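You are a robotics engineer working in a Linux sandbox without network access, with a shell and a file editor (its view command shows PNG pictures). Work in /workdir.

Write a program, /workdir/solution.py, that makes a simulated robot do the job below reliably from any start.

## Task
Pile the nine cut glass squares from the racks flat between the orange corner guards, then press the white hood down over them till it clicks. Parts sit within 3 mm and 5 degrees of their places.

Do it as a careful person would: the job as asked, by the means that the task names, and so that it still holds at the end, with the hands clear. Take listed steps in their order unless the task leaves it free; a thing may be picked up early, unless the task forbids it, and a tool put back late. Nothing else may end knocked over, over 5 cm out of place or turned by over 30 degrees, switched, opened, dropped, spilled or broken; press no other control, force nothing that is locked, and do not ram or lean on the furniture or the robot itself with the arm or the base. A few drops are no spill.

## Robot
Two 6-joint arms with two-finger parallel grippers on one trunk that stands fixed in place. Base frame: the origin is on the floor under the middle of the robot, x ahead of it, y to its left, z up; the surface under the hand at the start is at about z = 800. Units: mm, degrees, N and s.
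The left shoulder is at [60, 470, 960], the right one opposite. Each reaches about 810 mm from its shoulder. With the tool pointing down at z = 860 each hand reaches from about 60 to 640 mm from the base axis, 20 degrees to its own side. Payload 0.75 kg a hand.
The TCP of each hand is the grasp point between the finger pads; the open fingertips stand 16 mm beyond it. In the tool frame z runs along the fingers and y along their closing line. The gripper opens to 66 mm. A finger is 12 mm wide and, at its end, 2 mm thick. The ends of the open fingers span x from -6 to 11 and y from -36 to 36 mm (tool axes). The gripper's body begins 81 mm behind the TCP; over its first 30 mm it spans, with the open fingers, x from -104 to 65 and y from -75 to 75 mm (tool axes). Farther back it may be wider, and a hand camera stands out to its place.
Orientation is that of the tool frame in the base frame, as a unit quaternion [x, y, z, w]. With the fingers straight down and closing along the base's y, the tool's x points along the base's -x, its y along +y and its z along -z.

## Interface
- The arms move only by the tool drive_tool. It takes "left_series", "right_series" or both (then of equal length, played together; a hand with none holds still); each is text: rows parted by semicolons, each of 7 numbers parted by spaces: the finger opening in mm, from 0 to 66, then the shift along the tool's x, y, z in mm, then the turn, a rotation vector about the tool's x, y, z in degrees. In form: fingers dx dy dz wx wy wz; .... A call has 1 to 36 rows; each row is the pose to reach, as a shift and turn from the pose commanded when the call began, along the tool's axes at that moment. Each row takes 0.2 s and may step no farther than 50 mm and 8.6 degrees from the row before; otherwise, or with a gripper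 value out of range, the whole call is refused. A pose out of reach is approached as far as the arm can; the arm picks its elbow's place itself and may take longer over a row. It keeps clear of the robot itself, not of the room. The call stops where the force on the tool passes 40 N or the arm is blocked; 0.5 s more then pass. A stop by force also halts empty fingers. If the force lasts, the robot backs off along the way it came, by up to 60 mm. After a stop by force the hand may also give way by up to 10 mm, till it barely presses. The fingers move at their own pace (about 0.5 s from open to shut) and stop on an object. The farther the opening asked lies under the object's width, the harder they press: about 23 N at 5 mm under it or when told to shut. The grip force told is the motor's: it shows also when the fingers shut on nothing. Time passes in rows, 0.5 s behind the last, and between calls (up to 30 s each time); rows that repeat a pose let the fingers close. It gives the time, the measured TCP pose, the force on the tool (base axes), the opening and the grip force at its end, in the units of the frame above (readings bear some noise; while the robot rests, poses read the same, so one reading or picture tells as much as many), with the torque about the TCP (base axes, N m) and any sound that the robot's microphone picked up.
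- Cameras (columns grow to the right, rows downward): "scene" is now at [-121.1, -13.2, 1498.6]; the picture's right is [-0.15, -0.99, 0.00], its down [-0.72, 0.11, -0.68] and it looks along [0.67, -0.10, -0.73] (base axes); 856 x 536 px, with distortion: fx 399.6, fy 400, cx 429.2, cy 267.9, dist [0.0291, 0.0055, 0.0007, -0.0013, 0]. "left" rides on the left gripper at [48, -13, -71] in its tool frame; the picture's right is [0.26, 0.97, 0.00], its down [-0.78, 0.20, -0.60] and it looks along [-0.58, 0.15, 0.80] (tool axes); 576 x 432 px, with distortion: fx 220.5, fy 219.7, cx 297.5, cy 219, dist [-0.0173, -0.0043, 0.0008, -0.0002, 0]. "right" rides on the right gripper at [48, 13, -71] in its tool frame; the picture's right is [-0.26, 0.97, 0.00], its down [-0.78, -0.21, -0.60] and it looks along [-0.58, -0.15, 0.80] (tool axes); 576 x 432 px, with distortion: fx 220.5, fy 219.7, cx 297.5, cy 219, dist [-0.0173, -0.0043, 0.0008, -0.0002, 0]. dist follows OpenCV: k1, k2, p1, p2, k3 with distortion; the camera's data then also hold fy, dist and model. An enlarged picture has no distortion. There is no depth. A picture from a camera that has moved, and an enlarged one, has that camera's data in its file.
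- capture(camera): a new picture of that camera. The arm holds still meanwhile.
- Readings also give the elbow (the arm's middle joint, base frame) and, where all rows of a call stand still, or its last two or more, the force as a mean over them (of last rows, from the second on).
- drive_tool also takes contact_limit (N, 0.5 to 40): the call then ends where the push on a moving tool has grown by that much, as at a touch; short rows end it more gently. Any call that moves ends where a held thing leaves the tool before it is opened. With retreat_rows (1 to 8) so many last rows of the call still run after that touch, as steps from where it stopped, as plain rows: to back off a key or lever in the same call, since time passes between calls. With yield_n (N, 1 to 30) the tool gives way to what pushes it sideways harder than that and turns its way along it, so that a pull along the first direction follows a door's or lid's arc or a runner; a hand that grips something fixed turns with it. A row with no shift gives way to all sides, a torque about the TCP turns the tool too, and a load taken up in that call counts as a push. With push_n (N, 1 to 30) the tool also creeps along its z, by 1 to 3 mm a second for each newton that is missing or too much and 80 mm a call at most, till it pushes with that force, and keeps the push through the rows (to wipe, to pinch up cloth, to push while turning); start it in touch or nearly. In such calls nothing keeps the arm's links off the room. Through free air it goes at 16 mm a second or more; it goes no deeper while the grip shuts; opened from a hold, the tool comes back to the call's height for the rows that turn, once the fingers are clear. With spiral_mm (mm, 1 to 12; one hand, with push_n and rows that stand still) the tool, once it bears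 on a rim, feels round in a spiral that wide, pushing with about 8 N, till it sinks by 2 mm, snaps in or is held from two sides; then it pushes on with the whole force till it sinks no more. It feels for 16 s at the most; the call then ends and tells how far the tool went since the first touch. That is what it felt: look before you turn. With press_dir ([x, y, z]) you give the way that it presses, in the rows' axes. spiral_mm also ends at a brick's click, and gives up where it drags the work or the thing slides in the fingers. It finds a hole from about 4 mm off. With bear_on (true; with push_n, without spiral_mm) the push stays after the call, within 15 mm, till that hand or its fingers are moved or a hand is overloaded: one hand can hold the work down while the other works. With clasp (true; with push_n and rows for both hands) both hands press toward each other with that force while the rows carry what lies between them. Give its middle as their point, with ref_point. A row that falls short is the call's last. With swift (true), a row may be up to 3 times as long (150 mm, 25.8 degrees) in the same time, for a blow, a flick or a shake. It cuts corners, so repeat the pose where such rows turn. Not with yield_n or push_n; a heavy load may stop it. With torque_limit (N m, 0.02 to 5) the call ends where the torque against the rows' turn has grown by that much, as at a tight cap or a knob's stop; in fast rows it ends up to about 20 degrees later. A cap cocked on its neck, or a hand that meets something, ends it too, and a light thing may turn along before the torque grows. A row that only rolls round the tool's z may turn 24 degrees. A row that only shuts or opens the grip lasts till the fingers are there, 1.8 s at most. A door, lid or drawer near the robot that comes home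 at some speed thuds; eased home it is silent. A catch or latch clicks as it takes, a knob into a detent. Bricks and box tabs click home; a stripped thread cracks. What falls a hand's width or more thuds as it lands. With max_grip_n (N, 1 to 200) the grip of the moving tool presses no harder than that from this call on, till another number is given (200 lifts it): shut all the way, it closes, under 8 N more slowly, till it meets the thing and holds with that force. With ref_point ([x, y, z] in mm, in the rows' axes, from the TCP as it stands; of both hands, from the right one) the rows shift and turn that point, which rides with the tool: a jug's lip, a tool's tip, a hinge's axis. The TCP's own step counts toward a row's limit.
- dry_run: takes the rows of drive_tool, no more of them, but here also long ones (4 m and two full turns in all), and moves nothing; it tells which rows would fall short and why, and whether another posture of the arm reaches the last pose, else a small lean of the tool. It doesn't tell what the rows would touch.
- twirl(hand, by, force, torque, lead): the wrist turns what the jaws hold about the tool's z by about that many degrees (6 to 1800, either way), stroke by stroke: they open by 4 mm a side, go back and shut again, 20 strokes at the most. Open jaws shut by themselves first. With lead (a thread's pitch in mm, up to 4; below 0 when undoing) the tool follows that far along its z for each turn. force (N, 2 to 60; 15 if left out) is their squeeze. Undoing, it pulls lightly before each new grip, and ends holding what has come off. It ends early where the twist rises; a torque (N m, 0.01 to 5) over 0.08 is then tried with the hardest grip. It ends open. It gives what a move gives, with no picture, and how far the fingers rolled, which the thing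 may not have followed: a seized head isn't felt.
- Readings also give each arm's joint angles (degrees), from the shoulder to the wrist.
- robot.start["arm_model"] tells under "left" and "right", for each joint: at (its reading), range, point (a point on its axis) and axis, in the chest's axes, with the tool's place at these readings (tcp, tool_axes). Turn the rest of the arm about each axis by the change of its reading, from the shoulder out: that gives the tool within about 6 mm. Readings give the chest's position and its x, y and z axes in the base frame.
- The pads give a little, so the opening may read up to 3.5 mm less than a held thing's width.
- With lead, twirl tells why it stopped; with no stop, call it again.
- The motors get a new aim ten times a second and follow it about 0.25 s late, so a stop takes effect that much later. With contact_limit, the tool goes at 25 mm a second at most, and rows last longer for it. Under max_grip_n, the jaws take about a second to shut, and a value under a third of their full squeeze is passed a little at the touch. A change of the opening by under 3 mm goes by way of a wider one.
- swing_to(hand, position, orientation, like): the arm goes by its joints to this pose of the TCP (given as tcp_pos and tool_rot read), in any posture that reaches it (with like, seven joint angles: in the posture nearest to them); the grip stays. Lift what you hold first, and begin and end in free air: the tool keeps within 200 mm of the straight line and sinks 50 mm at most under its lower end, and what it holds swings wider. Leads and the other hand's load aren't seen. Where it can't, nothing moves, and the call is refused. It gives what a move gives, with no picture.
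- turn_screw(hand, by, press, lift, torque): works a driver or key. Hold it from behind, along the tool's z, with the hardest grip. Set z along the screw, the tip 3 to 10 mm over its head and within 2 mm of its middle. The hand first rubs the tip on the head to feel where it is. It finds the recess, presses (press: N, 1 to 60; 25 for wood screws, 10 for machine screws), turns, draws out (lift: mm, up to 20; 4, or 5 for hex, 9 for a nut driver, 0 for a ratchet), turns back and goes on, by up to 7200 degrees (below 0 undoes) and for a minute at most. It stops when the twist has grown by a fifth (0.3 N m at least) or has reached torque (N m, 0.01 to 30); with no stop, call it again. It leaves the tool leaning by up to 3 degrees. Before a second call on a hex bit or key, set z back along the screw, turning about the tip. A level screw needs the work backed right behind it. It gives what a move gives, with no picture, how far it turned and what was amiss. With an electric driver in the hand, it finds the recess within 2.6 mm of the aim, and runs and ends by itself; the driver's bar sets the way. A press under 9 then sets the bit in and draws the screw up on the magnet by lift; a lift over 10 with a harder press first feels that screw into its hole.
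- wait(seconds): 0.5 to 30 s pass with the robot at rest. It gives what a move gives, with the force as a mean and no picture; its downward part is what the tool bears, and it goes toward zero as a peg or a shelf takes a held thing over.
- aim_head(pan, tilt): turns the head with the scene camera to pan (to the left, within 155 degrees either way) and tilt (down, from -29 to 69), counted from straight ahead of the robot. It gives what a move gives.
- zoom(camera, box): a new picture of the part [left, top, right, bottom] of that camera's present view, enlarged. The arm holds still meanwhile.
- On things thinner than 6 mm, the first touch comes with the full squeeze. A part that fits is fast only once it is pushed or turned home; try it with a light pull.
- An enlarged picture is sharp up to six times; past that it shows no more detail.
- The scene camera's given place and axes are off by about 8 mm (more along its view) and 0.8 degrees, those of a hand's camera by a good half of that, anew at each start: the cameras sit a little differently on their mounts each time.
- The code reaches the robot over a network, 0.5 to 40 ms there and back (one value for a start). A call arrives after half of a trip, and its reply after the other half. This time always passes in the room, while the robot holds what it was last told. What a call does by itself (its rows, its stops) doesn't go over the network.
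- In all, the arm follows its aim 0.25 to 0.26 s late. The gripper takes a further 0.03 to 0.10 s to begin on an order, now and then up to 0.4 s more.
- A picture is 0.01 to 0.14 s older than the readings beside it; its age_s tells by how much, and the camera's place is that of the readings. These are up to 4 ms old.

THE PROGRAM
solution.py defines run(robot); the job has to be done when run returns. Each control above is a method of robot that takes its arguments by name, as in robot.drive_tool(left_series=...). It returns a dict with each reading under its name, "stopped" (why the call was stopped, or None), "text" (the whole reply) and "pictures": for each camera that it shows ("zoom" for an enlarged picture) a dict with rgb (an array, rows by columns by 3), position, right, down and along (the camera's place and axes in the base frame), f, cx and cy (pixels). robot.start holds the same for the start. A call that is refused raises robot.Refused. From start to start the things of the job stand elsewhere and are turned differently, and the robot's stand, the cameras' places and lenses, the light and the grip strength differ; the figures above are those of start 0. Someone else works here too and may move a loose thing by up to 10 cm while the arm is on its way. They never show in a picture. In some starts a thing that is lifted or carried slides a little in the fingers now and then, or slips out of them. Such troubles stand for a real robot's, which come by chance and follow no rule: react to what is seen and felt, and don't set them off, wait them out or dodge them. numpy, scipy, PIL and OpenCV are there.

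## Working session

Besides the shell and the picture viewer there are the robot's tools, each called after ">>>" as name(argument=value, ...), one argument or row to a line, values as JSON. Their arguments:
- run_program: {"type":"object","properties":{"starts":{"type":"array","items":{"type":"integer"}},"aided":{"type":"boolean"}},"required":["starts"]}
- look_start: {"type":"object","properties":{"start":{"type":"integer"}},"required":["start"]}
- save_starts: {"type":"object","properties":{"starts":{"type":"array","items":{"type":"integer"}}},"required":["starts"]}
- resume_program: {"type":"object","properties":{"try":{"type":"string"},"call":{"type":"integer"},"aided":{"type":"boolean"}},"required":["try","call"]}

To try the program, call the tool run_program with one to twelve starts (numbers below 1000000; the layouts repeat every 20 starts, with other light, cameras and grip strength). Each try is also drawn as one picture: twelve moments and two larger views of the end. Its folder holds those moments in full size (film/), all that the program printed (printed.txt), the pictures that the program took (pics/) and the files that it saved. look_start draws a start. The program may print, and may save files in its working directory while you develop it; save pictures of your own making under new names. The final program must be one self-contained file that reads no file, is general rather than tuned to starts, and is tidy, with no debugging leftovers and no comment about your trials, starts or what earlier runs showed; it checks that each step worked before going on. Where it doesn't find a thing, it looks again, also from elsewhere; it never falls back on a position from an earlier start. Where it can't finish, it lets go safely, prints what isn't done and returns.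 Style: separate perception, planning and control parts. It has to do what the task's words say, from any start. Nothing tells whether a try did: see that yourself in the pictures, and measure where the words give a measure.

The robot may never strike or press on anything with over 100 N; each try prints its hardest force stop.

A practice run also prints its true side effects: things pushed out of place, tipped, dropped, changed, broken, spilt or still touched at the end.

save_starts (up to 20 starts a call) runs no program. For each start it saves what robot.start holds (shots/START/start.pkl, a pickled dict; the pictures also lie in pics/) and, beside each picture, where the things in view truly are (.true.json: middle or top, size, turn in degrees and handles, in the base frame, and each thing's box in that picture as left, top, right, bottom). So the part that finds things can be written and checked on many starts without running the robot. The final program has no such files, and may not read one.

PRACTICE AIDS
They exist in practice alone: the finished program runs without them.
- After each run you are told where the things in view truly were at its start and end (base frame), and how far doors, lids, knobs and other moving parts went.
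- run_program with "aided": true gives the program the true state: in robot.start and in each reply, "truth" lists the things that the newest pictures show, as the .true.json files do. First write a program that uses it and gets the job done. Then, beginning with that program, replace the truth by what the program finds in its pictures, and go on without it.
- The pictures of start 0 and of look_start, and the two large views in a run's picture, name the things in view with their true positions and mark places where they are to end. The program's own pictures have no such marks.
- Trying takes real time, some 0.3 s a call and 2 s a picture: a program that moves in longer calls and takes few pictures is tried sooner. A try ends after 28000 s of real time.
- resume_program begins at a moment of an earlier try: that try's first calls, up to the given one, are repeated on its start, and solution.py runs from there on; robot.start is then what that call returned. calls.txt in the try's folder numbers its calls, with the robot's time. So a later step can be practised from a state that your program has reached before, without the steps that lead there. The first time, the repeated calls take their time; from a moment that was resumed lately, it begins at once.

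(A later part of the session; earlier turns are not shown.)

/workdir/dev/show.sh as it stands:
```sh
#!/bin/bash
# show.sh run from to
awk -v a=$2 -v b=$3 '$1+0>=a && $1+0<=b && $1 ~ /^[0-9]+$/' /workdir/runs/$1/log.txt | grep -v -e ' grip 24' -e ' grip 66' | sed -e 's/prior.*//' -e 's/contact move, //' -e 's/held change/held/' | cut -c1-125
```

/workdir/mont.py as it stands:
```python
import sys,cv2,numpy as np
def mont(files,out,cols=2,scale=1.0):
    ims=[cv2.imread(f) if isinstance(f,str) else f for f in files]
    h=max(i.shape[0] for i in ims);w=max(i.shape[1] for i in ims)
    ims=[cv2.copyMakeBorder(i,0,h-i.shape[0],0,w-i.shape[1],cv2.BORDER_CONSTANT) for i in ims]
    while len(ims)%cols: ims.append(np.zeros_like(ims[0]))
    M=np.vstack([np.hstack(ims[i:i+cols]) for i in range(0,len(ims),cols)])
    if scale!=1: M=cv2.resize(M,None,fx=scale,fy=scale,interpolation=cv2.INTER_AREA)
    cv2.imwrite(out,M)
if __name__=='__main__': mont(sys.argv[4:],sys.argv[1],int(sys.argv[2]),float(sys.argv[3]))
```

>>> run_program(
  starts=[20,21,23,24,25,27,30,32,33,35,36,39],
  aided=true,
)

```text
start 20: the program ran to its end; ended at 628 s after 282 calls; force stops 0; side effects: none; picture: runs/022_start20/film.png
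truly, at the start (base frame, mm): square packing base middle [436.0, -11.0, 858.0], turned 171.0 degrees; cut glass square middle [294.0, 144.0, 871.0], turned -90.0 degrees; cut glass square middle [330.0, 143.0, 871.0], turned -90.0 degrees; cut glass square middle [366.0, 143.0, 871.0], turned -90.0 degrees; cut glass square middle [402.0, 143.0, 871.0], turned -90.0 degrees; cut glass square middle [438.0, 143.0, 871.0], turned -90.0 degrees; cut glass square middle [474.0, 143.0, 871.0], turned -90.0 degrees; cut glass square middle [265.0, -256.0, 871.0], turned -90.0 degrees; cut glass square middle [301.0, -256.0, 871.0], turned -90.0 degrees; cut glass square middle [337.0, -257.0, 871.0], turned -90.0 degrees; white packing hood middle [461.0, -233.0, 855.0], turned 150.0 degrees; packing board middle [382.0, -57.0, 818.0], turned -90.0 degrees; top square of the stack middle [625.0, 216.0, 973.0], turned -89.0 degrees; stacked glass square middle [624.0, 217.0, 963.0], turned -90.0 degrees; stacked glass square middle [627.0, 215.0, 968.0], turned -90.0 degrees; stacked glass square middle [624.0, 216.0, 958.0], turned -90.0 degrees
truly, at the end (base frame, mm): square packing base middle [437.0, -11.0, 858.0], turned 171.0 degrees; cut glass square middle [438.0, -10.0, 856.0], turned -99.0 degrees; cut glass square middle [437.0, -11.0, 861.0], turned -99.0 degrees; cut glass square middle [435.0, -10.0, 866.0], turned -99.0 degrees; cut glass square middle [436.0, -10.0, 871.0], turned -99.0 degrees; cut glass square middle [436.0, -11.0, 876.0], turned -99.0 degrees; cut glass square middle [438.0, -11.0, 881.0], turned -99.0 degrees; white packing hood middle [437.0, -11.0, 888.0], turned 171.0 degrees; first square of the single glass strip middle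 [252.0, -447.0, 802.0], turned -91.0 degrees; second square of the single glass strip middle [361.0, -449.0, 802.0], turned -91.0 degrees; single glass square middle [258.0, -617.0, 802.0], turned -83.0 degrees; third square of the single glass strip middle [470.0, -451.0, 802.0], turned -91.0 degrees; fourth square of the single glass strip middle [579.0, -452.0, 802.0], turned -91.0 degrees
282 Done: the panes lie flat between the guards and the hood has clicked home.

start 21: the program ran to its end; ended at 626 s after 280 calls; force stops 0; side effects: none; picture: runs/022_start21/film.png
truly, at the start (base frame, mm): square packing base middle [456.0, 107.0, 858.0], turned 159.0 degrees; cut glass square middle [391.0, 279.0, 871.0], turned -90.0 degrees; cut glass square middle [427.0, 279.0, 871.0], turned -90.0 degrees; cut glass square middle [463.0, 279.0, 871.0], turned -90.0 degrees; cut glass square middle [499.0, 279.0, 871.0], turned -90.0 degrees; cut glass square middle [535.0, 279.0, 871.0], turned -90.0 degrees; cut glass square middle [571.0, 279.0, 871.0], turned -90.0 degrees; cut glass square middle [366.0, -122.0, 871.0], turned -90.0 degrees; cut glass square middle [402.0, -121.0, 871.0], turned -90.0 degrees; cut glass square middle [438.0, -121.0, 871.0], turned -90.0 degrees; white packing hood middle [557.0, -116.0, 855.0], turned -90.0 degrees; packing board middle [481.0, 79.0, 818.0], turned -90.0 degrees; first square of the single glass strip middle [352.0, -347.0, 802.0], turned -91.0 degrees; second square of the single glass strip middle [461.0, -349.0, 802.0], turned -91.0 degrees; third square of the single glass strip middle [570.0, -351.0, 802.0], turned -91.0 degrees
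truly, at the end (base frame, mm): square packing base middle [457.0, 107.0, 858.0], turned 159.0 degrees; cut glass square middle [458.0, 106.0, 856.0], turned -111.0 degrees; cut glass square middle [457.0, 105.0, 861.0], turned -111.0 degrees; cut glass square middle [458.0, 107.0, 866.0], turned -111.0 degrees; cut glass square middle [458.0, 107.0, 871.0], turned -111.0 degrees; cut glass square middle [457.0, 106.0, 876.0], turned -21.0 degrees; cut glass square middle [458.0, 107.0, 881.0], turned -111.0 degrees; cut glass square middle [457.0, 108.0, 886.0], turned -21.0 degrees; cut glass square middle [458.0, 107.0, 891.0], turned 159.0 degrees; cut glass square middle [458.0, 108.0, 896.0], turned -21.0 degrees; white packing hood middle [457.0, 107.0, 888.0], turned -111.0 degrees; single glass square middle [358.0, -517.0, 802.0], turned -83.0 degrees; first square of the single glass strip middle [352.0, -347.0, 802.0], turned -91.0 degrees; second square of the single glass strip middle [461.0, -349.0, 802.0], turned -91.0 degrees
280 Done: the panes lie flat between the guards and the hood has clicked home.

start 23: the program ran to its end; ended at 665 s after 285 calls; force stops 0; side effects: none; picture: runs/022_start23/film.png
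truly, at the start (base frame, mm): square packing base middle [361.0, 146.0, 858.0], turned -117.0 degrees; cut glass square middle [299.0, 331.0, 871.0], turned -92.0 degrees; cut glass square middle [335.0, 330.0, 871.0], turned -92.0 degrees; cut glass square middle [371.0, 329.0, 871.0], turned -92.0 degrees; cut glass square middle [407.0, 328.0, 871.0], turned -92.0 degrees; cut glass square middle [443.0, 327.0, 871.0], turned -92.0 degrees; cut glass square middle [479.0, 326.0, 871.0], turned -92.0 degrees; cut glass square middle [263.0, -68.0, 871.0], turned -92.0 degrees; cut glass square middle [299.0, -69.0, 871.0], turned -92.0 degrees; cut glass square middle [335.0, -70.0, 871.0], turned -92.0 degrees; white packing hood middle [454.0, -69.0, 855.0], turned -92.0 degrees; packing board middle [384.0, 128.0, 818.0], turned -92.0 degrees; top square of the stack middle [625.0, 365.0, 973.0], turned -89.0 degrees; stacked glass square middle [624.0, 367.0, 963.0], turned -90.0 degrees; stacked glass square middle [627.0, 365.0, 968.0], turned -90.0 degrees; stacked glass square middle [624.0, 366.0, 958.0], turned -90.0 degrees
truly, at the end (base frame, mm): square packing base middle [361.0, 146.0, 858.0], turned -117.0 degrees; white packing hood middle [361.0, 146.0, 888.0], turned -28.0 degrees; single glass square middle [258.0, -467.0, 802.0], turned -83.0 degrees; top square of the stack middle [625.0, 365.0, 973.0], turned -89.0 degrees; stacked glass square middle [624.0, 367.0, 963.0], turned -90.0 degrees; stacked glass square middle [627.0, 365.0, 968.0], turned -90.0 degrees; stacked glass square middle [624.0, 366.0, 958.0], turned -90.0 degrees; stacked glass square middle [624.0, 364.0, 953.0], turned -89.0 degrees; stacked glass square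 middle [624.0, 365.0, 948.0], turned -89.0 degrees; stacked glass square middle [624.0, 365.0, 943.0], turned -89.0 degrees; stacked glass square middle [622.0, 365.0, 938.0], turned -89.0 degrees; stacked glass square middle [623.0, 365.0, 933.0], turned -89.0 degrees; first square of the single glass strip middle [252.0, -297.0, 802.0], turned -91.0 degrees; second square of the single glass strip middle [361.0, -299.0, 802.0], turned -91.0 degrees; tenth square from the top of the stack middle [624.0, 365.0, 928.0], turned -89.0 degrees; stacked glass square middle [622.0, 365.0, 923.0], turned -89.0 degrees
249 reseating
285 Done: the panes lie flat between the guards and the hood has clicked home.

start 24: the program ran to its end; ended at 686 s after 304 calls; force stops 0; side effects: none; picture: runs/022_start24/film.png
truly, at the start (base frame, mm): square packing base middle [457.0, -72.0, 858.0], turned 138.0 degrees; cut glass square middle [288.0, 110.0, 871.0], turned -89.0 degrees; cut glass square middle [324.0, 111.0, 871.0], turned -89.0 degrees; cut glass square middle [360.0, 112.0, 871.0], turned -89.0 degrees; cut glass square middle [396.0, 113.0, 871.0], turned -89.0 degrees; cut glass square middle [432.0, 114.0, 871.0], turned -89.0 degrees; cut glass square middle [468.0, 115.0, 871.0], turned -89.0 degrees; cut glass square middle [273.0, -290.0, 871.0], turned -89.0 degrees; cut glass square middle [309.0, -289.0, 871.0], turned -89.0 degrees; cut glass square middle [345.0, -289.0, 871.0], turned -89.0 degrees; white packing hood middle [459.0, -308.0, 855.0], turned -106.0 degrees; packing board middle [383.0, -88.0, 818.0], turned -89.0 degrees; top square of the stack middle [625.0, 166.0, 973.0], turned -89.0 degrees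; stacked glass square middle [624.0, 167.0, 963.0], turned -90.0 degrees; stacked glass square middle [627.0, 165.0, 968.0], turned -90.0 degrees; stacked glass square middle [624.0, 166.0, 958.0], turned -90.0 degrees
truly, at the end (base frame, mm): square packing base middle [458.0, -71.0, 858.0], turned 138.0 degrees; cut glass square middle [458.0, -70.0, 871.0], turned -132.0 degrees; cut glass square middle [457.0, -70.0, 876.0], turned -132.0 degrees; cut glass square middle [458.0, -72.0, 881.0], turned 47.0 degrees; cut glass square middle [458.0, -72.0, 886.0], turned -132.0 degrees; cut glass square middle [458.0, -72.0, 891.0], turned 48.0 degrees; cut glass square middle [459.0, -72.0, 896.0], turned -132.0 degrees; cut glass square middle [459.0, -71.0, 856.0], turned -42.0 degrees; cut glass square middle [459.0, -71.0, 861.0], turned -42.0 degrees; cut glass square middle [459.0, -71.0, 866.0], turned -42.0 degrees; white packing hood middle [458.0, -71.0, 888.0], turned -132.0 degrees; first square of the single glass strip middle [252.0, -497.0, 802.0], turned -91.0 degrees; second square of the single glass strip middle [361.0, -499.0, 802.0], turned -91.0 degrees; single glass square middle [258.0, -667.0, 802.0], turned -83.0 degrees; third square of the single glass strip middle [470.0, -501.0, 802.0], turned -91.0 degrees; fourth square of the single glass strip middle [579.0, -502.0, 802.0], turned -91.0 degrees
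304 Done: the panes lie flat between the guards and the hood has clicked home.

start 25: the program ran to its end; ended at 702 s after 319 calls; force stops 0; side effects: none; picture: runs/022_start25/film.png
truly, at the start (base frame, mm): square packing base middle [502.0, 118.0, 858.0], turned -60.0 degrees; cut glass square middle [393.0, 302.0, 871.0], turned -89.0 degrees; cut glass square middle [429.0, 302.0, 871.0], turned -89.0 degrees; cut glass square middle [465.0, 303.0, 871.0], turned -89.0 degrees; cut glass square middle [501.0, 303.0, 871.0], turned -89.0 degrees; cut glass square middle [537.0, 304.0, 871.0], turned -89.0 degrees; cut glass square middle [573.0, 304.0, 871.0], turned -89.0 degrees; cut glass square middle [372.0, -99.0, 871.0], turned -89.0 degrees; cut glass square middle [408.0, -98.0, 871.0], turned -89.0 degrees; cut glass square middle [444.0, -98.0, 871.0], turned -89.0 degrees; white packing hood middle [563.0, -91.0, 855.0], turned -89.0 degrees; packing board middle [486.0, 103.0, 818.0], turned -89.0 degrees; first square of the single glass strip middle [352.0, -297.0, 802.0], turned -91.0 degrees; second square of the single glass strip middle [461.0, -299.0, 802.0], turned -91.0 degrees
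truly, at the end (base frame, mm): square packing base middle [504.0, 121.0, 858.0], turned -61.0 degrees; cut glass square middle [503.0, 121.0, 856.0], turned -61.0 degrees; cut glass square middle [503.0, 122.0, 861.0], turned -61.0 degrees; cut glass square middle [505.0, 122.0, 866.0], turned -61.0 degrees; cut glass square middle [504.0, 120.0, 871.0], turned -151.0 degrees; cut glass square middle [506.0, 121.0, 876.0], turned -61.0 degrees; cut glass square middle [505.0, 120.0, 881.0], turned -61.0 degrees; cut glass square middle [505.0, 121.0, 891.0], turned -61.0 degrees; cut glass square middle [505.0, 121.0, 896.0], turned 119.0 degrees; white packing hood middle [504.0, 121.0, 888.0], turned -61.0 degrees; single glass square middle [358.0, -467.0, 802.0], turned -83.0 degrees; first square of the single glass strip middle [352.0, -297.0, 802.0], turned -91.0 degrees; second square of the single glass strip middle [461.0, -299.0, 802.0], turned -91.0 degrees
302 Setback: the hood has not clicked.
319 Done: the panes lie flat between the guards and the hood has clicked home.

start 27: the program ran to its end; ended at 672 s after 280 calls; force stops 0; side effects: none; picture: runs/022_start27/film.png
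truly, at the start (base frame, mm): square packing base middle [413.0, 11.0, 858.0], turned -137.0 degrees; cut glass square middle [305.0, 183.0, 871.0], turned -92.0 degrees; cut glass square middle [341.0, 181.0, 871.0], turned -92.0 degrees; cut glass square middle [377.0, 180.0, 871.0], turned -92.0 degrees; cut glass square middle [413.0, 179.0, 871.0], turned -92.0 degrees; cut glass square middle [449.0, 178.0, 871.0], turned -92.0 degrees; cut glass square middle [485.0, 177.0, 871.0], turned -92.0 degrees; cut glass square middle [267.0, -216.0, 871.0], turned -92.0 degrees; cut glass square middle [303.0, -218.0, 871.0], turned -92.0 degrees; cut glass square middle [339.0, -219.0, 871.0], turned -92.0 degrees; white packing hood middle [464.0, -227.0, 855.0], turned 138.0 degrees; packing board middle [389.0, -20.0, 818.0], turned -92.0 degrees; top square of the stack middle [625.0, 265.0, 973.0], turned -89.0 degrees; stacked glass square middle [627.0, 265.0, 968.0], turned -90.0 degrees; stacked glass square middle [624.0, 267.0, 963.0], turned -90.0 degrees; stacked glass square middle [624.0, 266.0, 958.0], turned -90.0 degrees
truly, at the end (base frame, mm): square packing base middle [414.0, 11.0, 858.0], turned -137.0 degrees; cut glass square middle [414.0, 12.0, 871.0], turned -137.0 degrees; cut glass square middle [349.0, 182.0, 891.0], turned -92.0 degrees; cut glass square middle [377.0, 180.0, 871.0], turned -92.0 degrees; cut glass square middle [413.0, 179.0, 871.0], turned -92.0 degrees; cut glass square middle [449.0, 178.0, 871.0], turned -92.0 degrees; cut glass square middle [485.0, 177.0, 871.0], turned -92.0 degrees; cut glass square middle [414.0, 12.0, 856.0], turned -47.0 degrees; cut glass square middle [414.0, 12.0, 861.0],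 turned -47.0 degrees; cut glass square middle [415.0, 10.0, 866.0], turned -47.0 degrees; white packing hood middle [465.0, -228.0, 855.0], turned 138.0 degrees; single glass square middle [258.0, -567.0, 802.0], turned -83.0 degrees; first square of the single glass strip middle [252.0, -397.0, 802.0], turned -91.0 degrees; second square of the single glass strip middle [361.0, -399.0, 802.0], turned -91.0 degrees; third square of the single glass strip middle [470.0, -401.0, 802.0], turned -91.0 degrees; top square of the stack middle [625.0, 265.0, 973.0], turned -89.0 degrees
146 Setback: the load does not go past the guards' tops.
167 Setback: the load does not go past the guards' tops.
185 reseating
197 Setback: the last pane does not lie flat.
206 reseating
216 Setback: the last pane does not lie flat.
225 reseating
237 Setback: the last pane does not lie flat.
246 reseating
257 Setback: the last pane does not lie flat.
266 reseating
279 Setback: the last pane does not lie flat.
280 Not done: 5 of the 9 panes are not known to lie flat on the pile, and the hood is not known to be pressed home.

start 30: the program ran to its end; ended at 643 s after 291 calls; force stops 0; side effects: none; picture: runs/022_start30/film.png
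truly, at the start (base frame, mm): square packing base middle [386.0, -31.0, 858.0], turned 78.0 degrees; cut glass square middle [353.0, 154.0, 871.0], turned -92.0 degrees; cut glass square middle [389.0, 153.0, 871.0], turned -92.0 degrees; cut glass square middle [425.0, 151.0, 871.0], turned -92.0 degrees; cut glass square middle [461.0, 150.0, 871.0], turned -92.0 degrees; cut glass square middle [497.0, 148.0, 871.0], turned -92.0 degrees; cut glass square middle [533.0, 147.0, 871.0], turned -92.0 degrees; cut glass square middle [311.0, -244.0, 871.0], turned -92.0 degrees; cut glass square middle [347.0, -246.0, 871.0], turned -92.0 degrees; cut glass square middle [383.0, -247.0, 871.0], turned -92.0 degrees; white packing hood middle [520.0, -255.0, 855.0], turned 129.0 degrees; packing board middle [435.0, -49.0, 818.0], turned -92.0 degrees; top square of the stack middle [675.0, 216.0, 973.0], turned -89.0 degrees; stacked glass square middle [674.0, 217.0, 963.0], turned -90.0 degrees; stacked glass square middle [677.0, 215.0, 968.0], turned -90.0 degrees; stacked glass square middle [674.0, 216.0, 958.0], turned -90.0 degrees
truly, at the end (base frame, mm): square packing base middle [386.0, -31.0, 858.0], turned 78.0 degrees; cut glass square middle [387.0, -32.0, 856.0], turned -102.0 degrees; cut glass square middle [385.0, -31.0, 861.0], turned -102.0 degrees; cut glass square middle [386.0, -32.0, 866.0], turned -102.0 degrees; cut glass square middle [386.0, -32.0, 871.0], turned -102.0 degrees; cut glass square middle [387.0, -33.0, 876.0], turned -102.0 degrees; cut glass square middle [388.0, -31.0, 896.0], turned -102.0 degrees; cut glass square middle [387.0, -31.0, 881.0], turned -12.0 degrees; cut glass square middle [387.0, -32.0, 886.0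], turned -12.0 degrees; cut glass square middle [386.0, -31.0, 891.0], turned -12.0 degrees; white packing hood middle [386.0, -31.0, 888.0], turned 168.0 degrees; first square of the single glass strip middle [302.0, -447.0, 802.0], turned -91.0 degrees; single glass square middle [308.0, -617.0, 802.0], turned -83.0 degrees; second square of the single glass strip middle [411.0, -449.0, 802.0], turned -91.0 degrees; third square of the single glass strip middle [520.0, -451.0, 802.0], turned -91.0 degrees
253 reseating
291 Done: the panes lie flat between the guards and the hood has clicked home.

start 32: the program ran to its end; ended at 661 s after 296 calls; force stops 0; side effects: none; picture: runs/022_start32/film.png
truly, at the start (base frame, mm): square packing base middle [520.0, 118.0, 858.0], turned 157.0 degrees; cut glass square middle [383.0, 319.0, 871.0], turned -89.0 degrees; cut glass square middle [419.0, 320.0, 871.0], turned -89.0 degrees; cut glass square middle [455.0, 320.0, 871.0], turned -89.0 degrees; cut glass square middle [491.0, 320.0, 871.0], turned -89.0 degrees; cut glass square middle [527.0, 321.0, 871.0], turned -89.0 degrees; cut glass square middle [563.0, 321.0, 871.0], turned -89.0 degrees; cut glass square middle [361.0, -81.0, 871.0], turned -89.0 degrees; cut glass square middle [397.0, -81.0, 871.0], turned -89.0 degrees; cut glass square middle [433.0, -80.0, 871.0], turned -89.0 degrees; white packing hood middle [552.0, -74.0, 855.0], turned -89.0 degrees; single glass square middle [358.0, -467.0, 802.0], turned -83.0 degrees; first square of the left glass strip middle [606.0, -638.0, 802.0], turned -90.0 degrees; top square of the stack middle [725.0, 365.0, 973.0], turned -89.0 degrees; stacked glass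 square middle [724.0, 367.0, 963.0], turned -90.0 degrees; stacked glass square middle [727.0, 365.0, 968.0], turned -90.0 degrees
truly, at the end (base frame, mm): square packing base middle [520.0, 116.0, 858.0], turned 157.0 degrees; cut glass square middle [521.0, 114.0, 856.0], turned -113.0 degrees; cut glass square middle [521.0, 114.0, 861.0], turned -113.0 degrees; cut glass square middle [521.0, 114.0, 866.0], turned -113.0 degrees; cut glass square middle [521.0, 114.0, 871.0], turned -113.0 degrees; cut glass square middle [521.0, 114.0, 876.0], turned -113.0 degrees; cut glass square middle [522.0, 116.0, 881.0], turned -113.0 degrees; cut glass square middle [521.0, 114.0, 886.0], turned -23.0 degrees; cut glass square middle [521.0, 114.0, 891.0], turned -113.0 degrees; cut glass square middle [520.0, 117.0, 896.0], turned -23.0 degrees; white packing hood middle [520.0, 116.0, 888.0], turned -113.0 degrees; single glass square middle [358.0, -467.0, 802.0], turned -83.0 degrees; first square of the single glass strip middle [352.0, -297.0, 802.0], turned -91.0 degrees; second square of the single glass strip middle [461.0, -299.0, 802.0], turned -91.0 degrees
296 Done: the panes lie flat between the guards and the hood has clicked home.

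start 33: the program ran to its end; ended at 582 s after 271 calls; force stops 0; side effects: none; picture: runs/022_start33/film.png
truly, at the start (base frame, mm): square packing base middle [327.0, 69.0, 858.0], turned -87.0 degrees; cut glass square middle [285.0, 241.0, 871.0], turned -89.0 degrees; cut glass square middle [321.0, 242.0, 871.0], turned -89.0 degrees; cut glass square middle [357.0, 242.0, 871.0], turned -89.0 degrees; cut glass square middle [393.0, 243.0, 871.0], turned -89.0 degrees; cut glass square middle [429.0, 244.0, 871.0], turned -89.0 degrees; cut glass square middle [465.0, 245.0, 871.0], turned -89.0 degrees; cut glass square middle [268.0, -160.0, 871.0], turned -89.0 degrees; cut glass square middle [304.0, -159.0, 871.0], turned -89.0 degrees; cut glass square middle [340.0, -158.0, 871.0], turned -89.0 degrees; white packing hood middle [453.0, -106.0, 855.0], turned 61.0 degrees; packing board middle [380.0, 43.0, 818.0], turned -89.0 degrees; top square of the stack middle [625.0, 315.0, 973.0], turned -89.0 degrees; stacked glass square middle [627.0, 315.0, 968.0], turned -90.0 degrees; stacked glass square middle [624.0, 317.0, 963.0], turned -90.0 degrees; stacked glass square middle [624.0, 316.0, 958.0], turned -90.0 degrees
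truly, at the end (base frame, mm): square packing base middle [328.0, 69.0, 858.0], turned -87.0 degrees; cut glass square middle [327.0, 68.0, 856.0], turned -87.0 degrees; cut glass square middle [327.0, 68.0, 861.0], turned -87.0 degrees; cut glass square middle [327.0, 68.0, 866.0], turned -87.0 degrees; cut glass square middle [327.0, 69.0, 871.0], turned -87.0 degrees; cut glass square middle [327.0, 69.0, 876.0], turned -87.0 degrees; cut glass square middle [328.0, 69.0, 881.0], turned -87.0 degrees; white packing hood middle [328.0, 69.0, 888.0], turned 93.0 degrees; single glass square middle [258.0, -517.0, 802.0], turned -83.0 degrees; first square of the single glass strip middle [252.0, -347.0, 802.0], turned -91.0 degrees; second square of the single glass strip middle [361.0, -349.0, 802.0], turned -91.0 degrees; top square of the stack middle [625.0, 315.0, 973.0], turned -89.0 degrees; third square of the single glass strip middle [470.0, -351.0, 802.0], turned -91.0 degrees; stacked glass square middle [624.0, 317.0, 963.0], turned -90.0 degrees; stacked glass square middle [627.0, 315.0, 968.0], turned -90.0 degrees; stacked glass square middle [624.0, 316.0, 958.0], turned -90.0 degrees
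271 Done: the panes lie flat between the guards and the hood has clicked home.

start 35: the program ran to its end; ended at 611 s after 269 calls; force stops 0; side effects: none; picture: runs/022_start35/film.png
truly, at the start (base frame, mm): square packing base middle [327.0, 96.0, 858.0], turned -18.0 degrees; cut glass square middle [281.0, 292.0, 871.0], turned -89.0 degrees; cut glass square middle [317.0, 293.0, 871.0], turned -89.0 degrees; cut glass square middle [353.0, 293.0, 871.0], turned -89.0 degrees; cut glass square middle [389.0, 294.0, 871.0], turned -89.0 degrees; cut glass square middle [425.0, 295.0, 871.0], turned -89.0 degrees; cut glass square middle [461.0, 295.0, 871.0], turned -89.0 degrees; cut glass square middle [263.0, -109.0, 871.0], turned -89.0 degrees; cut glass square middle [299.0, -108.0, 871.0], turned -89.0 degrees; cut glass square middle [335.0, -107.0, 871.0], turned -89.0 degrees; white packing hood middle [442.0, -125.0, 855.0], turned -12.0 degrees; packing board middle [375.0, 94.0, 818.0], turned -89.0 degrees; top square of the stack middle [625.0, 365.0, 973.0], turned -89.0 degrees; stacked glass square middle [627.0, 365.0, 968.0], turned -90.0 degrees; stacked glass square middle [624.0, 367.0, 963.0], turned -90.0 degrees; stacked glass square middle [624.0, 366.0, 958.0], turned -90.0 degrees
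truly, at the end (base frame, mm): square packing base middle [327.0, 96.0, 858.0], turned -18.0 degrees; cut glass square middle [328.0, 95.0, 856.0], turned -108.0 degrees; cut glass square middle [327.0, 95.0, 861.0], turned -108.0 degrees; cut glass square middle [328.0, 95.0, 866.0], turned -108.0 degrees; cut glass square middle [327.0, 95.0, 871.0], turned -108.0 degrees; cut glass square middle [327.0, 95.0, 876.0], turned -108.0 degrees; cut glass square middle [328.0, 96.0, 881.0], turned -108.0 degrees; cut glass square middle [326.0, 97.0, 886.0], turned -18.0 degrees; cut glass square middle [328.0, 95.0, 891.0], turned -108.0 degrees; cut glass square middle [327.0, 96.0, 896.0], turned -18.0 degrees; white packing hood middle [327.0, 96.0, 888.0], turned -18.0 degrees; single glass square middle [258.0, -467.0, 802.0], turned -83.0 degrees; top square of the stack middle [625.0, 365.0, 973.0], turned -89.0 degrees; stacked glass square middle [624.0, 367.0, 963.0], turned -90.0 degrees; stacked glass square middle [627.0, 365.0, 968.0], turned -90.0 degrees; stacked glass square middle [624.0, 366.0, 958.0], turned -90.0 degrees
269 Done: the panes lie flat between the guards and the hood has clicked home.

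start 36: the program ran to its end; ended at 606 s after 286 calls; force stops 0; side effects: none; picture: runs/022_start36/film.png
truly, at the start (base frame, mm): square packing base middle [463.0, 34.0, 858.0], turned -1.0 degrees; cut glass square middle [285.0, 180.0, 871.0], turned -90.0 degrees; cut glass square middle [321.0, 180.0, 871.0], turned -90.0 degrees; cut glass square middle [357.0, 180.0, 871.0], turned -90.0 degrees; cut glass square middle [393.0, 180.0, 871.0], turned -90.0 degrees; cut glass square middle [429.0, 180.0, 871.0], turned -90.0 degrees; cut glass square middle [465.0, 180.0, 871.0], turned -90.0 degrees; cut glass square middle [259.0, -220.0, 871.0], turned -90.0 degrees; cut glass square middle [295.0, -220.0, 871.0], turned -90.0 degrees; cut glass square middle [331.0, -220.0, 871.0], turned -90.0 degrees; white packing hood middle [452.0, -260.0, 855.0], turned -78.0 degrees; packing board middle [375.0, -20.0, 818.0], turned -90.0 degrees; top square of the stack middle [625.0, 266.0, 973.0], turned -89.0 degrees; stacked glass square middle [624.0, 267.0, 963.0], turned -90.0 degrees; stacked glass square middle [627.0, 265.0, 968.0], turned -90.0 degrees; stacked glass square middle [624.0, 266.0, 958.0], turned -90.0 degrees
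truly, at the end (base frame, mm): square packing base middle [464.0, 34.0, 858.0], turned -1.0 degrees; cut glass square middle [465.0, 34.0, 856.0], turned -91.0 degrees; cut glass square middle [463.0, 34.0, 861.0], turned -92.0 degrees; cut glass square middle [463.0, 33.0, 866.0], turned -91.0 degrees; cut glass square middle [463.0, 35.0, 871.0], turned -91.0 degrees; cut glass square middle [464.0, 34.0, 876.0], turned -92.0 degrees; cut glass square middle [465.0, 35.0, 881.0], turned -91.0 degrees; white packing hood middle [464.0, 34.0, 888.0], turned -91.0 degrees; single glass square middle [258.0, -567.0, 802.0], turned -83.0 degrees; first square of the single glass strip middle [252.0, -397.0, 802.0], turned -91.0 degrees; second square of the single glass strip middle [361.0, -399.0, 802.0], turned -91.0 degrees; third square of the single glass strip middle [470.0, -401.0, 802.0], turned -91.0 degrees; top square of the stack middle [625.0, 266.0, 973.0], turned -89.0 degrees
286 Done: the panes lie flat between the guards and the hood has clicked home.

start 39: the program ran to its end; ended at 291 s after 88 calls; force stops 0; side effects: none; picture: runs/022_start39/film.png
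truly, at the start (base frame, mm): square packing base middle [466.0, -36.0, 858.0], turned 16.0 degrees; cut glass square middle [330.0, 162.0, 871.0], turned -90.0 degrees; cut glass square middle [366.0, 162.0, 871.0], turned -90.0 degrees; cut glass square middle [402.0, 162.0, 871.0], turned -90.0 degrees; cut glass square middle [438.0, 162.0, 871.0], turned -90.0 degrees; cut glass square middle [474.0, 163.0, 871.0], turned -90.0 degrees; cut glass square middle [510.0, 163.0, 871.0], turned -90.0 degrees; cut glass square middle [307.0, -239.0, 871.0], turned -90.0 degrees; cut glass square middle [343.0, -238.0, 871.0], turned -90.0 degrees; cut glass square middle [379.0, -238.0, 871.0], turned -90.0 degrees; white packing hood middle [515.0, -251.0, 854.0], turned 88.0 degrees; packing board middle [421.0, -38.0, 818.0], turned -90.0 degrees; top square of the stack middle [675.0, 216.0, 973.0], turned -89.0 degrees; stacked glass square middle [674.0, 217.0, 963.0], turned -90.0 degrees; stacked glass square middle [677.0, 215.0, 968.0], turned -90.0 degrees; stacked glass square middle [674.0, 216.0, 958.0], turned -90.0 degrees
truly, at the end (base frame, mm): square packing base middle [466.0, -36.0, 858.0], turned 16.0 degrees; cut glass square middle [330.0, 162.0, 871.0], turned -90.0 degrees; cut glass square middle [366.0, 162.0, 871.0], turned -90.0 degrees; cut glass square middle [402.0, 162.0, 871.0], turned -90.0 degrees; cut glass square middle [438.0, 162.0, 871.0], turned -90.0 degrees; cut glass square middle [474.0, 163.0, 871.0], turned -90.0 degrees; cut glass square middle [510.0, 163.0, 871.0], turned -90.0 degrees; cut glass square middle [307.0, -239.0, 871.0], turned -90.0 degrees; cut glass square middle [343.0, -238.0, 871.0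], turned -90.0 degrees; cut glass square middle [379.0, -238.0, 871.0], turned -90.0 degrees; white packing hood middle [515.0, -251.0, 854.0], turned 88.0 degrees; first square of the single glass strip middle [302.0, -447.0, 802.0], turned -91.0 degrees; single glass square middle [308.0, -617.0, 802.0], turned -83.0 degrees; second square of the single glass strip middle [411.0, -449.0, 802.0], turned -91.0 degrees; third square of the single glass strip middle [520.0, -451.0, 802.0], turned -91.0 degrees
15 Setback: the hood is not to be seen.
27 Setback: the hood is not to be seen.
39 Setback: the hood is not to be seen.
51 Setback: the hood is not to be seen.
63 Setback: the hood is not to be seen.
75 Setback: the hood is not to be seen.
87 Setback: the hood is not to be seen.
88 Not done: 9 of the 9 panes are not known to lie flat on the pile, and the hood is not known to be pressed home.
```

```bash
cd /workdir && python3 dev/brief.py 022_start27 022_start23 022_start25 022_start30 | cut -c1-330; dev/show.sh 022_start27 128 184 | cut -c1-110; dev/show.sh 022_start39 1 16
```

```text
== 022_start27

9 #0 r -116,-200,180,0,0 L90,180,60 0 2 4 6 1 pile(0.8,0.95/146)
41 #1 r -80,-200,180,0,0 L90,180,60 -1 2 4 6 1 pile(0.8,0.93/147)
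68 #2 r -44,-200,180,0,0 L90,180,60 2 1 4 5 1 pile(1.6,0.92/148)
93 #3 l -90,200,0,15,0 L0,0,60 -0 2 3 5 -1 pile(1.3,0.93/148)
122 #4 l -54,200,0,15,0 L0,0,60 10 -4 11 -2 10 <146 Setback: the load does not go past the guards' tops.> -2 L0,0,52 12 -0 12 -4 11 <167 Setback: the load does not go past the guards' tops.> -3 (6,2,24) 1 183:rack?0.40/652 pile(-3.3,0.91/148) pile(-3.2,0.92/148) <185 reseating> 4 6 -0 pile(-4.3,0.92/148) <197 Setback: the last p
== 022_start23

9 #0 l -90,200,0,0,0 L0,0,66 -0 2 3 4 1 pile(-0.2,0.87/156)
36 #1 l -54,200,180,0,0 L0,180,66 0 1 2 3 1 pile(-0.0,0.92/156)
66 #2 l -18,200,180,0,0 L0,180,60 1 0 1 1 pile(1.2,0.94/156)
90 #3 l 18,200,180,0,0 L0,180,60 0 -0 1 3 pile(0.2,0.92/156)
118 #4 l 54,200,180,0,0 L0,180,60 -0 1 1 1 pile(0.7,0.91/156)
142 #5 l 90,200,180,0,0 L0,180,60 -1 1 2 3 pile(0.2,0.90/157)
168 #6 l -116,-200,0,-15,70 L90,0,60 1 -0 2 3 -1 pile(1.0,0.90/93)
197 #7 l -80,-200,0,-30,70 L90,0,60 -0 0 2 3 -0 pile(0.6,0.95/163)
222 #8 l -44,-200,0,-30,70 L90,0,60 1 -1 2 3 -0 pile(-5.1,0.85/166) pile(-5.0,0.84/166) <249 reseating> (-2,-4,2) (-2,-4,3) 0 pile(0.5,0.95/166) C150,50,90 C165,50,90 0 -0 3 <280 drive_tool heard snap> 10 0 -1 <285 Done: the panes lie flat between the guards and the hood has >
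== 022_start25

9 #0 l -90,200,0,-15,0 L0,0,60 -0 0 3 5 -0 pile(1.1,0.94/117)
38 #1 l -54,200,0,-15,0 L0,0,60 -1 0 3 4 0 pile(0.3,0.98/117)
67 #2 l -18,200,0,-15,0 L0,0,60 -1 2 3 5 1 pile(0.8,0.98/118)
94 #3 l 18,200,0,0,0 L270,0,60 106:base[0, 3] 0 1 2 3 1 pile(-0.6,0.93/121)
123 #4 l 54,200,0,-15,70 L0,0,60 1 3 2 3 1 pile(0.9,0.98/123)
152 #5 l 90,200,0,-15,70 L0,0,60 -0 0 2 4 4 pile(0.9,0.98/126)
177 #6 r -116,-200,180,0,70 L0,180,26 190:base[-2, 8] -1 1 2 3 0 pile(-1.0,0.95/128)
206 #7 r -80,-200,180,0,70 L0,180,26 -0 2 2 4 1 pile(-0.8,0.94/130)
230 #8 r -44,-200,0,15,70 L0,180,26 -1 1 3 4 2 pile(0.2,0.95/132) C C15,-60,0 278:HELD[-5, -3, 0, 0, 2, 5] 282:HELD[4, 2, -1, 1, -1, -2] 17 1 5 7 23 30 37 (2,4,48) -0 1 <302 Setback: the hood has not clicked.> 2 <313 drive_tool heard snap> 9 0 1 <319 Done: the panes lie flat between the guards and the hood has >
== 022_start30

9 #0 l -90,200,0,0,0 L0,0,52 1 2 3 4 1 pile(1.3,0.98/131)
38 #1 l -54,200,0,0,0 L0,0,52 -0 2 3 5 1 pile(-1.2,0.98/131)
68 #2 l -18,200,0,0,70 L0,0,52 -2 1 3 4 1 pile(-1.3,0.98/134)
93 #3 l 18,200,180,15,70 L0,180,60 -1 1 2 4 2 pile(0.9,0.99/136)
121 #4 l 54,200,180,15,70 L0,180,60 -0 1 3 5 -2 pile(0.9,0.99/138)
147 #5 r -116,-200,0,0,0 L90,0,60 162:base[2, 4] -1 2 1 -1 pile(0.7,0.99/140)
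176 #6 r -80,-200,0,0,0 L90,0,60 -3 0 2 2 1 pile(0.6,0.98/142)
201 #7 r -44,-200,0,0,0 L90,0,60 -1 -0 2 3 1 pile(0.3,0.98/144)
225 #8 l 90,200,180,30,70 L0,180,72 1 0 3 4 (3,-0,5) pile(-4.3,0.95/146) pile(-4.3,0.95/146) <253 reseating> (-3,-1,3) 4 2 pile(1.0,0.98/147) C C195,15,90 1 1 <286 drive_tool heard snap> 5 -1 1 <291 Done: the panes lie flat between the guards and the hood has >
128 grip 0 4.4
129 LAY Lay(side=0, flip=0, tilt=60)
131 pane [-0.8 -0.5 1.8 0.6 0.1 -0.1] sup 0.93/124 z2 4 
131 TRUE-believed [2.9 4.5 -2.6] base at [413.0, 12.0, 858.0] -137.0 depth 17
131 held [-0.8 -0.2 1.8 0.6 0.1 -0.1] in base [29.9 -93.3 175.9 29.6 15.7 176.1]
132 base [-0.1 -0.4 -1.0 0.1 0.1 -0.1] sup 0.97/162 z2 1 
134 settle 1 moves, miss 0.4
135 pane [-1.3 -0.5 1.6 0.8 0.3 -0.2] sup 0.89/124 z2 4 
135 TRUE-believed [3.5 3.5 -3.9] base at [413.0, 12.0, 858.0] -137.0 depth 17
135 held [-0.6 0.1 -0.2 0.2 0.2 -0.2] in base [46.9 -55.0 107.5 46.6 54.0 107.7]
135 base [-0.4 0.4 0.1 -0.0 -0.1 0.1] sup 0.96/52 z2 1 
136 off [0.7 -1.1 10.5] 1.6 deg
137 off [-1.7 1.1 -3.6] 0.5 deg
140 settle 3 moves, miss 0.8
141 off [0.4 -1.0 10.7] 1.6 deg
142 off [-1.2 0.6 -1.5] 0.4 deg
145 settle 3 moves, miss 1.0
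146 off [0.3 -1.0 9.5] 1.3 deg
146 SAID Setback: the load does not go past the guards' tops.
147 off [-1.4 -0.5 -2.0] 0.6 deg
151 rack [0.8 0.6 0.4 0.0 -0.4 -0.1] sup 1.00/126 z2 2 
152 base [0.1 0.2 -0.3 -0.1 0.0 -0.0] sup 0.94/170 z2 0 
153 hood [-0.2 -0.2 0.3 0.1 0.1 -0.1] sup 0.90/428 z2 1 
153 LAY Lay(side=0, flip=0, tilt=52)
155 pane [-0.4 -0.4 1.2 0.7 0.4 0.2] sup 0.81/124 z2 3 
155 TRUE-believed [3.0 7.6 -3.1] base at [413.0, 11.0, 858.0] -137.0 depth 18
155 held [0.9 -0.0 -0.4 -0.1 0.1 0.4] in base [9.7 -93.9 176.5 10.6 15.1 177.4]
156 base [0.6 -0.2 -0.9 0.3 0.1 -0.1] sup 0.96/193 z2 1 
158 settle 1 moves, miss 0.7
159 pane [0.1 -0.5 1.1 0.9 0.4 0.2] sup 0.84/126 z2 4 
159 TRUE-believed [3.8 5.6 -5.1] base at [413.0, 11.0, 858.0] -137.0 depth 18
159 held [0.5 -0.0 -0.0 0.2 0.1 0.1] in base [46.2 -53.7 106.7 46.3 55.3 107.1]
159 base [-0.3 0.3 -0.1 -0.0 0.0 0.0] sup 0.95/60 z2 0 
160 off [1.7 -0.1 11.8] 1.6 deg
161 off [-0.7 -0.0 -0.4] 0.4 deg
161 settle 0 moves, miss 1.1
162 off [1.6 -1.0 11.6] 1.6 deg
163 off [-0.6 1.7 -3.9] 0.6 deg
166 settle 3 moves, miss 0.4
167 off [1.9 -0.6 11.4] 1.4 deg
167 SAID Setback: the load does not go past the guards' tops.
168 off [-1.7 0.8 -3.3] 0.5 deg
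172 settle 2 moves, miss 0.8
173 off [5.6 1.6 23.7] 2.9 deg
175 off [-0.7 -0.0 0.6] 0.2 deg
180 rack [-0.4 -0.1 0.6 -0.0 -0.5 0.1] sup 0.99/649 z2 3 
181 base [0.1 0.1 -0.2 -0.1 0.0 -0.0] sup 0.92/164 z2 0 
182 hood [-0.2 -0.2 0.3 0.1 0.1 -0.1] sup 0.88/428 z2 1 
183 rack [-0.0 -0.0 0.5 0.0 -0.1 0.0] sup 0.40/652 z2 1 
183 stock 5 [(-18.0, 200.0), (18.0, 200.0), (54.0, 200.0), (90.0, 200.0)]
184 base [0.3 0.1 -0.5 -0.1 0.1 -0.0] sup 0.92/215 z2 1 
184 pile [0.3 -0.5 -3.3 -0.1 -0.2 -0.1] sup 0.91/148 z2 2 
2 finger [-0.0 0.0 -0.1 -0.1 -0.1 0.1] sup 1.00/163 z2 0 
2 finger [0.1 -1.0 3.1 0.2 0.0 -0.1] sup 0.96/142 z2 1 
4 finger [-0.1 0.0 0.1 0.1 0.0 0.1] sup 0.96/142 z2 0 
7 rack [6.8 1.4 -7.8 0.1 0.4 -0.1] sup 0.96/384 z2 1 
8 base [2.9 -1.0 -3.5 0.4 -0.1 0.0] sup 0.92/193 z2 1 
9 hood [0.3 -0.5 -0.2 0.1 -0.1 1.5] sup 0.41/437 z2 0 
12 hood [1.8 -0.4 0.4 0.0 0.1 1.1] sup 0.48/279 z2 0 
15 SAID Setback: the hood is not to be seen.
```

```bash
cd /workdir && cat > dev/t24.py <<'P'
import re,sys,glob,numpy as np
np.set_printoptions(precision=1,suppress=True,linewidth=170)
num=lambda s:[float(x) for x in re.search(r'\[([^\]]*)\]',s).group(1).split()]
A=[];H=[]
for d in sorted(glob.glob('/workdir/runs/%s_*'%sys.argv[1])):
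    L=open(d+'/log.txt').read().split('\n'); R={}; key=None
    for i,l in enumerate(L):
        if ' PICK ' in l: w=l.split(); key=w[3][0]+re.search(r'\), (\d+)',l).group(1)
        if ' COVER Cover' in l or ' COVER (' in l: key='hood'
        if 'TRUE-' in l and i+3<len(L) and ' base ' in L[i+2] and L[i+2].split()[0]==l.split()[0] and 'contact' in L[i+3]: R.setdefault(key,[]).append(num(l)); (H if key=='hood' else A).append(num(l))
    print(d[-7:],*['%s x%d %s'%(k,len(v),np.mean(v,0)) for k,v in R.items()])
for X in (A,H): X=np.array(X); print(len(X),X.mean(0),X.std(0),np.abs(X).max(0))
P
python3 dev/t24.py 022; grep -h finger runs/022_start27/log.txt | cut -c1-80; tail -9 runs/022_start27/log.txt
```

```text
start20 l0 x5 [ 1.4  0.9 -1. ] l180 x1 [ 2.2 -1.6 -3.9] r180 x1 [ 0.1 -1.5 -1.1] r0 x2 [ 0.4 -1.1 -1.1] hood x1 [1.6 1.6 0. ]
start21 l0 x2 [ 0.3 -0.9 -0.1] l180 x4 [-0.  -0.3 -1.2] r0 x2 [-2.4 -0.1  0.5] r180 x1 [-1.1 -0.2 -0.3] hood x1 [-0.1 -0.2 -0.6]
start23 l0 x4 [ 0.3 -0.8 -0.6] l180 x5 [-0.2  0.6  0.5] hood x1 [ 2.5 -0.4  0.9]
start24 r180 x4 [-0.1  0.1 -1.3] r0 x1 [ 2.   0.2 -3.8] l180 x3 [ 2.6 -1.3 -0.3] l0 x1 [ 2.4 -1.7  0. ] hood x1 [ 1.1  0.4 -0.1]
start25 l0 x6 [-1.2 -1.5 -1.5] r180 x2 [-0.5  1.1 -0.1] r0 x1 [-0.3  0.4 -0.6] hood x1 [ 3.2  2.6 -1.6]
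start27 r180 x3 [ 1.3  0.3 -0.4] l0 x3 [ 3.2  3.8 -3.8]
start30 l0 x3 [ 2.3 -1.3 -0.6] l180 x3 [ 0.  -2.  -0.8] r0 x3 [-0.7 -0.3 -0.4] hood x1 [ 1.6 -0.3 -0.7]
start32 l0 x7 [ 1.2 -1.2 -2.8] l180 x2 [ 2.  -2.1 -3.6] hood x1 [-1.3 -3.  -1. ]
start33 l0 x6 [ 0.6 -0.6 -1.9] r180 x3 [-2.5  1.1 -1.2] hood x1 [ 0.1  1.4 -1. ]
start35 l0 x6 [-1.9 -1.  -0.2] r180 x2 [-0.8  1.5 -0.6] r0 x1 [-1.1  1.  -1. ] hood x1 [-1.   0.6 -0.5]
start36 l0 x5 [ 2.2  0.7 -1.9] l180 x1 [ 3.4 -1.3 -3.5] r180 x3 [ 1.4 -0.7 -1.8] hood x1 [ 1.7  0.7 -0.1]
start39
96 [ 0.4 -0.3 -1.2] [1.7 1.5 1.4] [4.1 5.6 6.6]
10 [ 0.9  0.3 -0.5] [1.4 1.4 0.7] [3.2 3.  1.6]
0 finger [-0.4 0.1 -3.1 -0.2 -0.1 0.2] sup 0.99/161 z2 1 prior [4.4 4.1 4.7 0.5 
2 finger [-0.0 0.0 -0.1 -0.1 -0.1 0.0] sup 0.96/161 z2 0 prior [0.5 0.5 0.8 0.4 
2 finger [-0.4 1.8 4.4 0.0 -0.1 0.0] sup 0.93/140 z2 1 prior [4.4 4.1 4.7 0.5 0.
4 finger [-0.1 0.0 0.4 0.1 0.0 0.1] sup 0.98/139 z2 0 prior [0.5 0.5 0.8 0.4 0.4
level [809.9]
('scene', 'mount') [0.6 0.4 -11.7 0.1 -0.1 -0.6]
('left', 'mount') [0.5 -1.8 2.3 0.2 -0.3 -0.3]
('left', 'joints') [-0.7 -0.8 0.3 0.3 0.1 1.6]
('right', 'mount') [-2.0 2.9 -3.7 0.1 0.1 -0.0]
('right', 'joints') [0.0 -0.3 -0.0 1.0 -1.7 1.1]
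board [393.7 -15.5 -1.2]
base [418.9 15.5 -46.6]
hood [470.8 -223.3 -41.8]
```

```bash
cd /workdir && ls runs/022_start27/o00*; python3 mont.py pics/m.png 3 1 runs/022_start27/o00[0-2]_finger.jpg runs/022_start27/o135_*.jpg runs/022_start27/o132_base.jpg runs/022_start39/o009_hood.jpg
```

```text
runs/022_start27/o000_finger.jpg
runs/022_start27/o002_finger.jpg
runs/022_start27/o004_finger.jpg
runs/022_start27/o007_rack.jpg
runs/022_start27/o008_base.jpg
runs/022_start27/o009_hood.jpg
```

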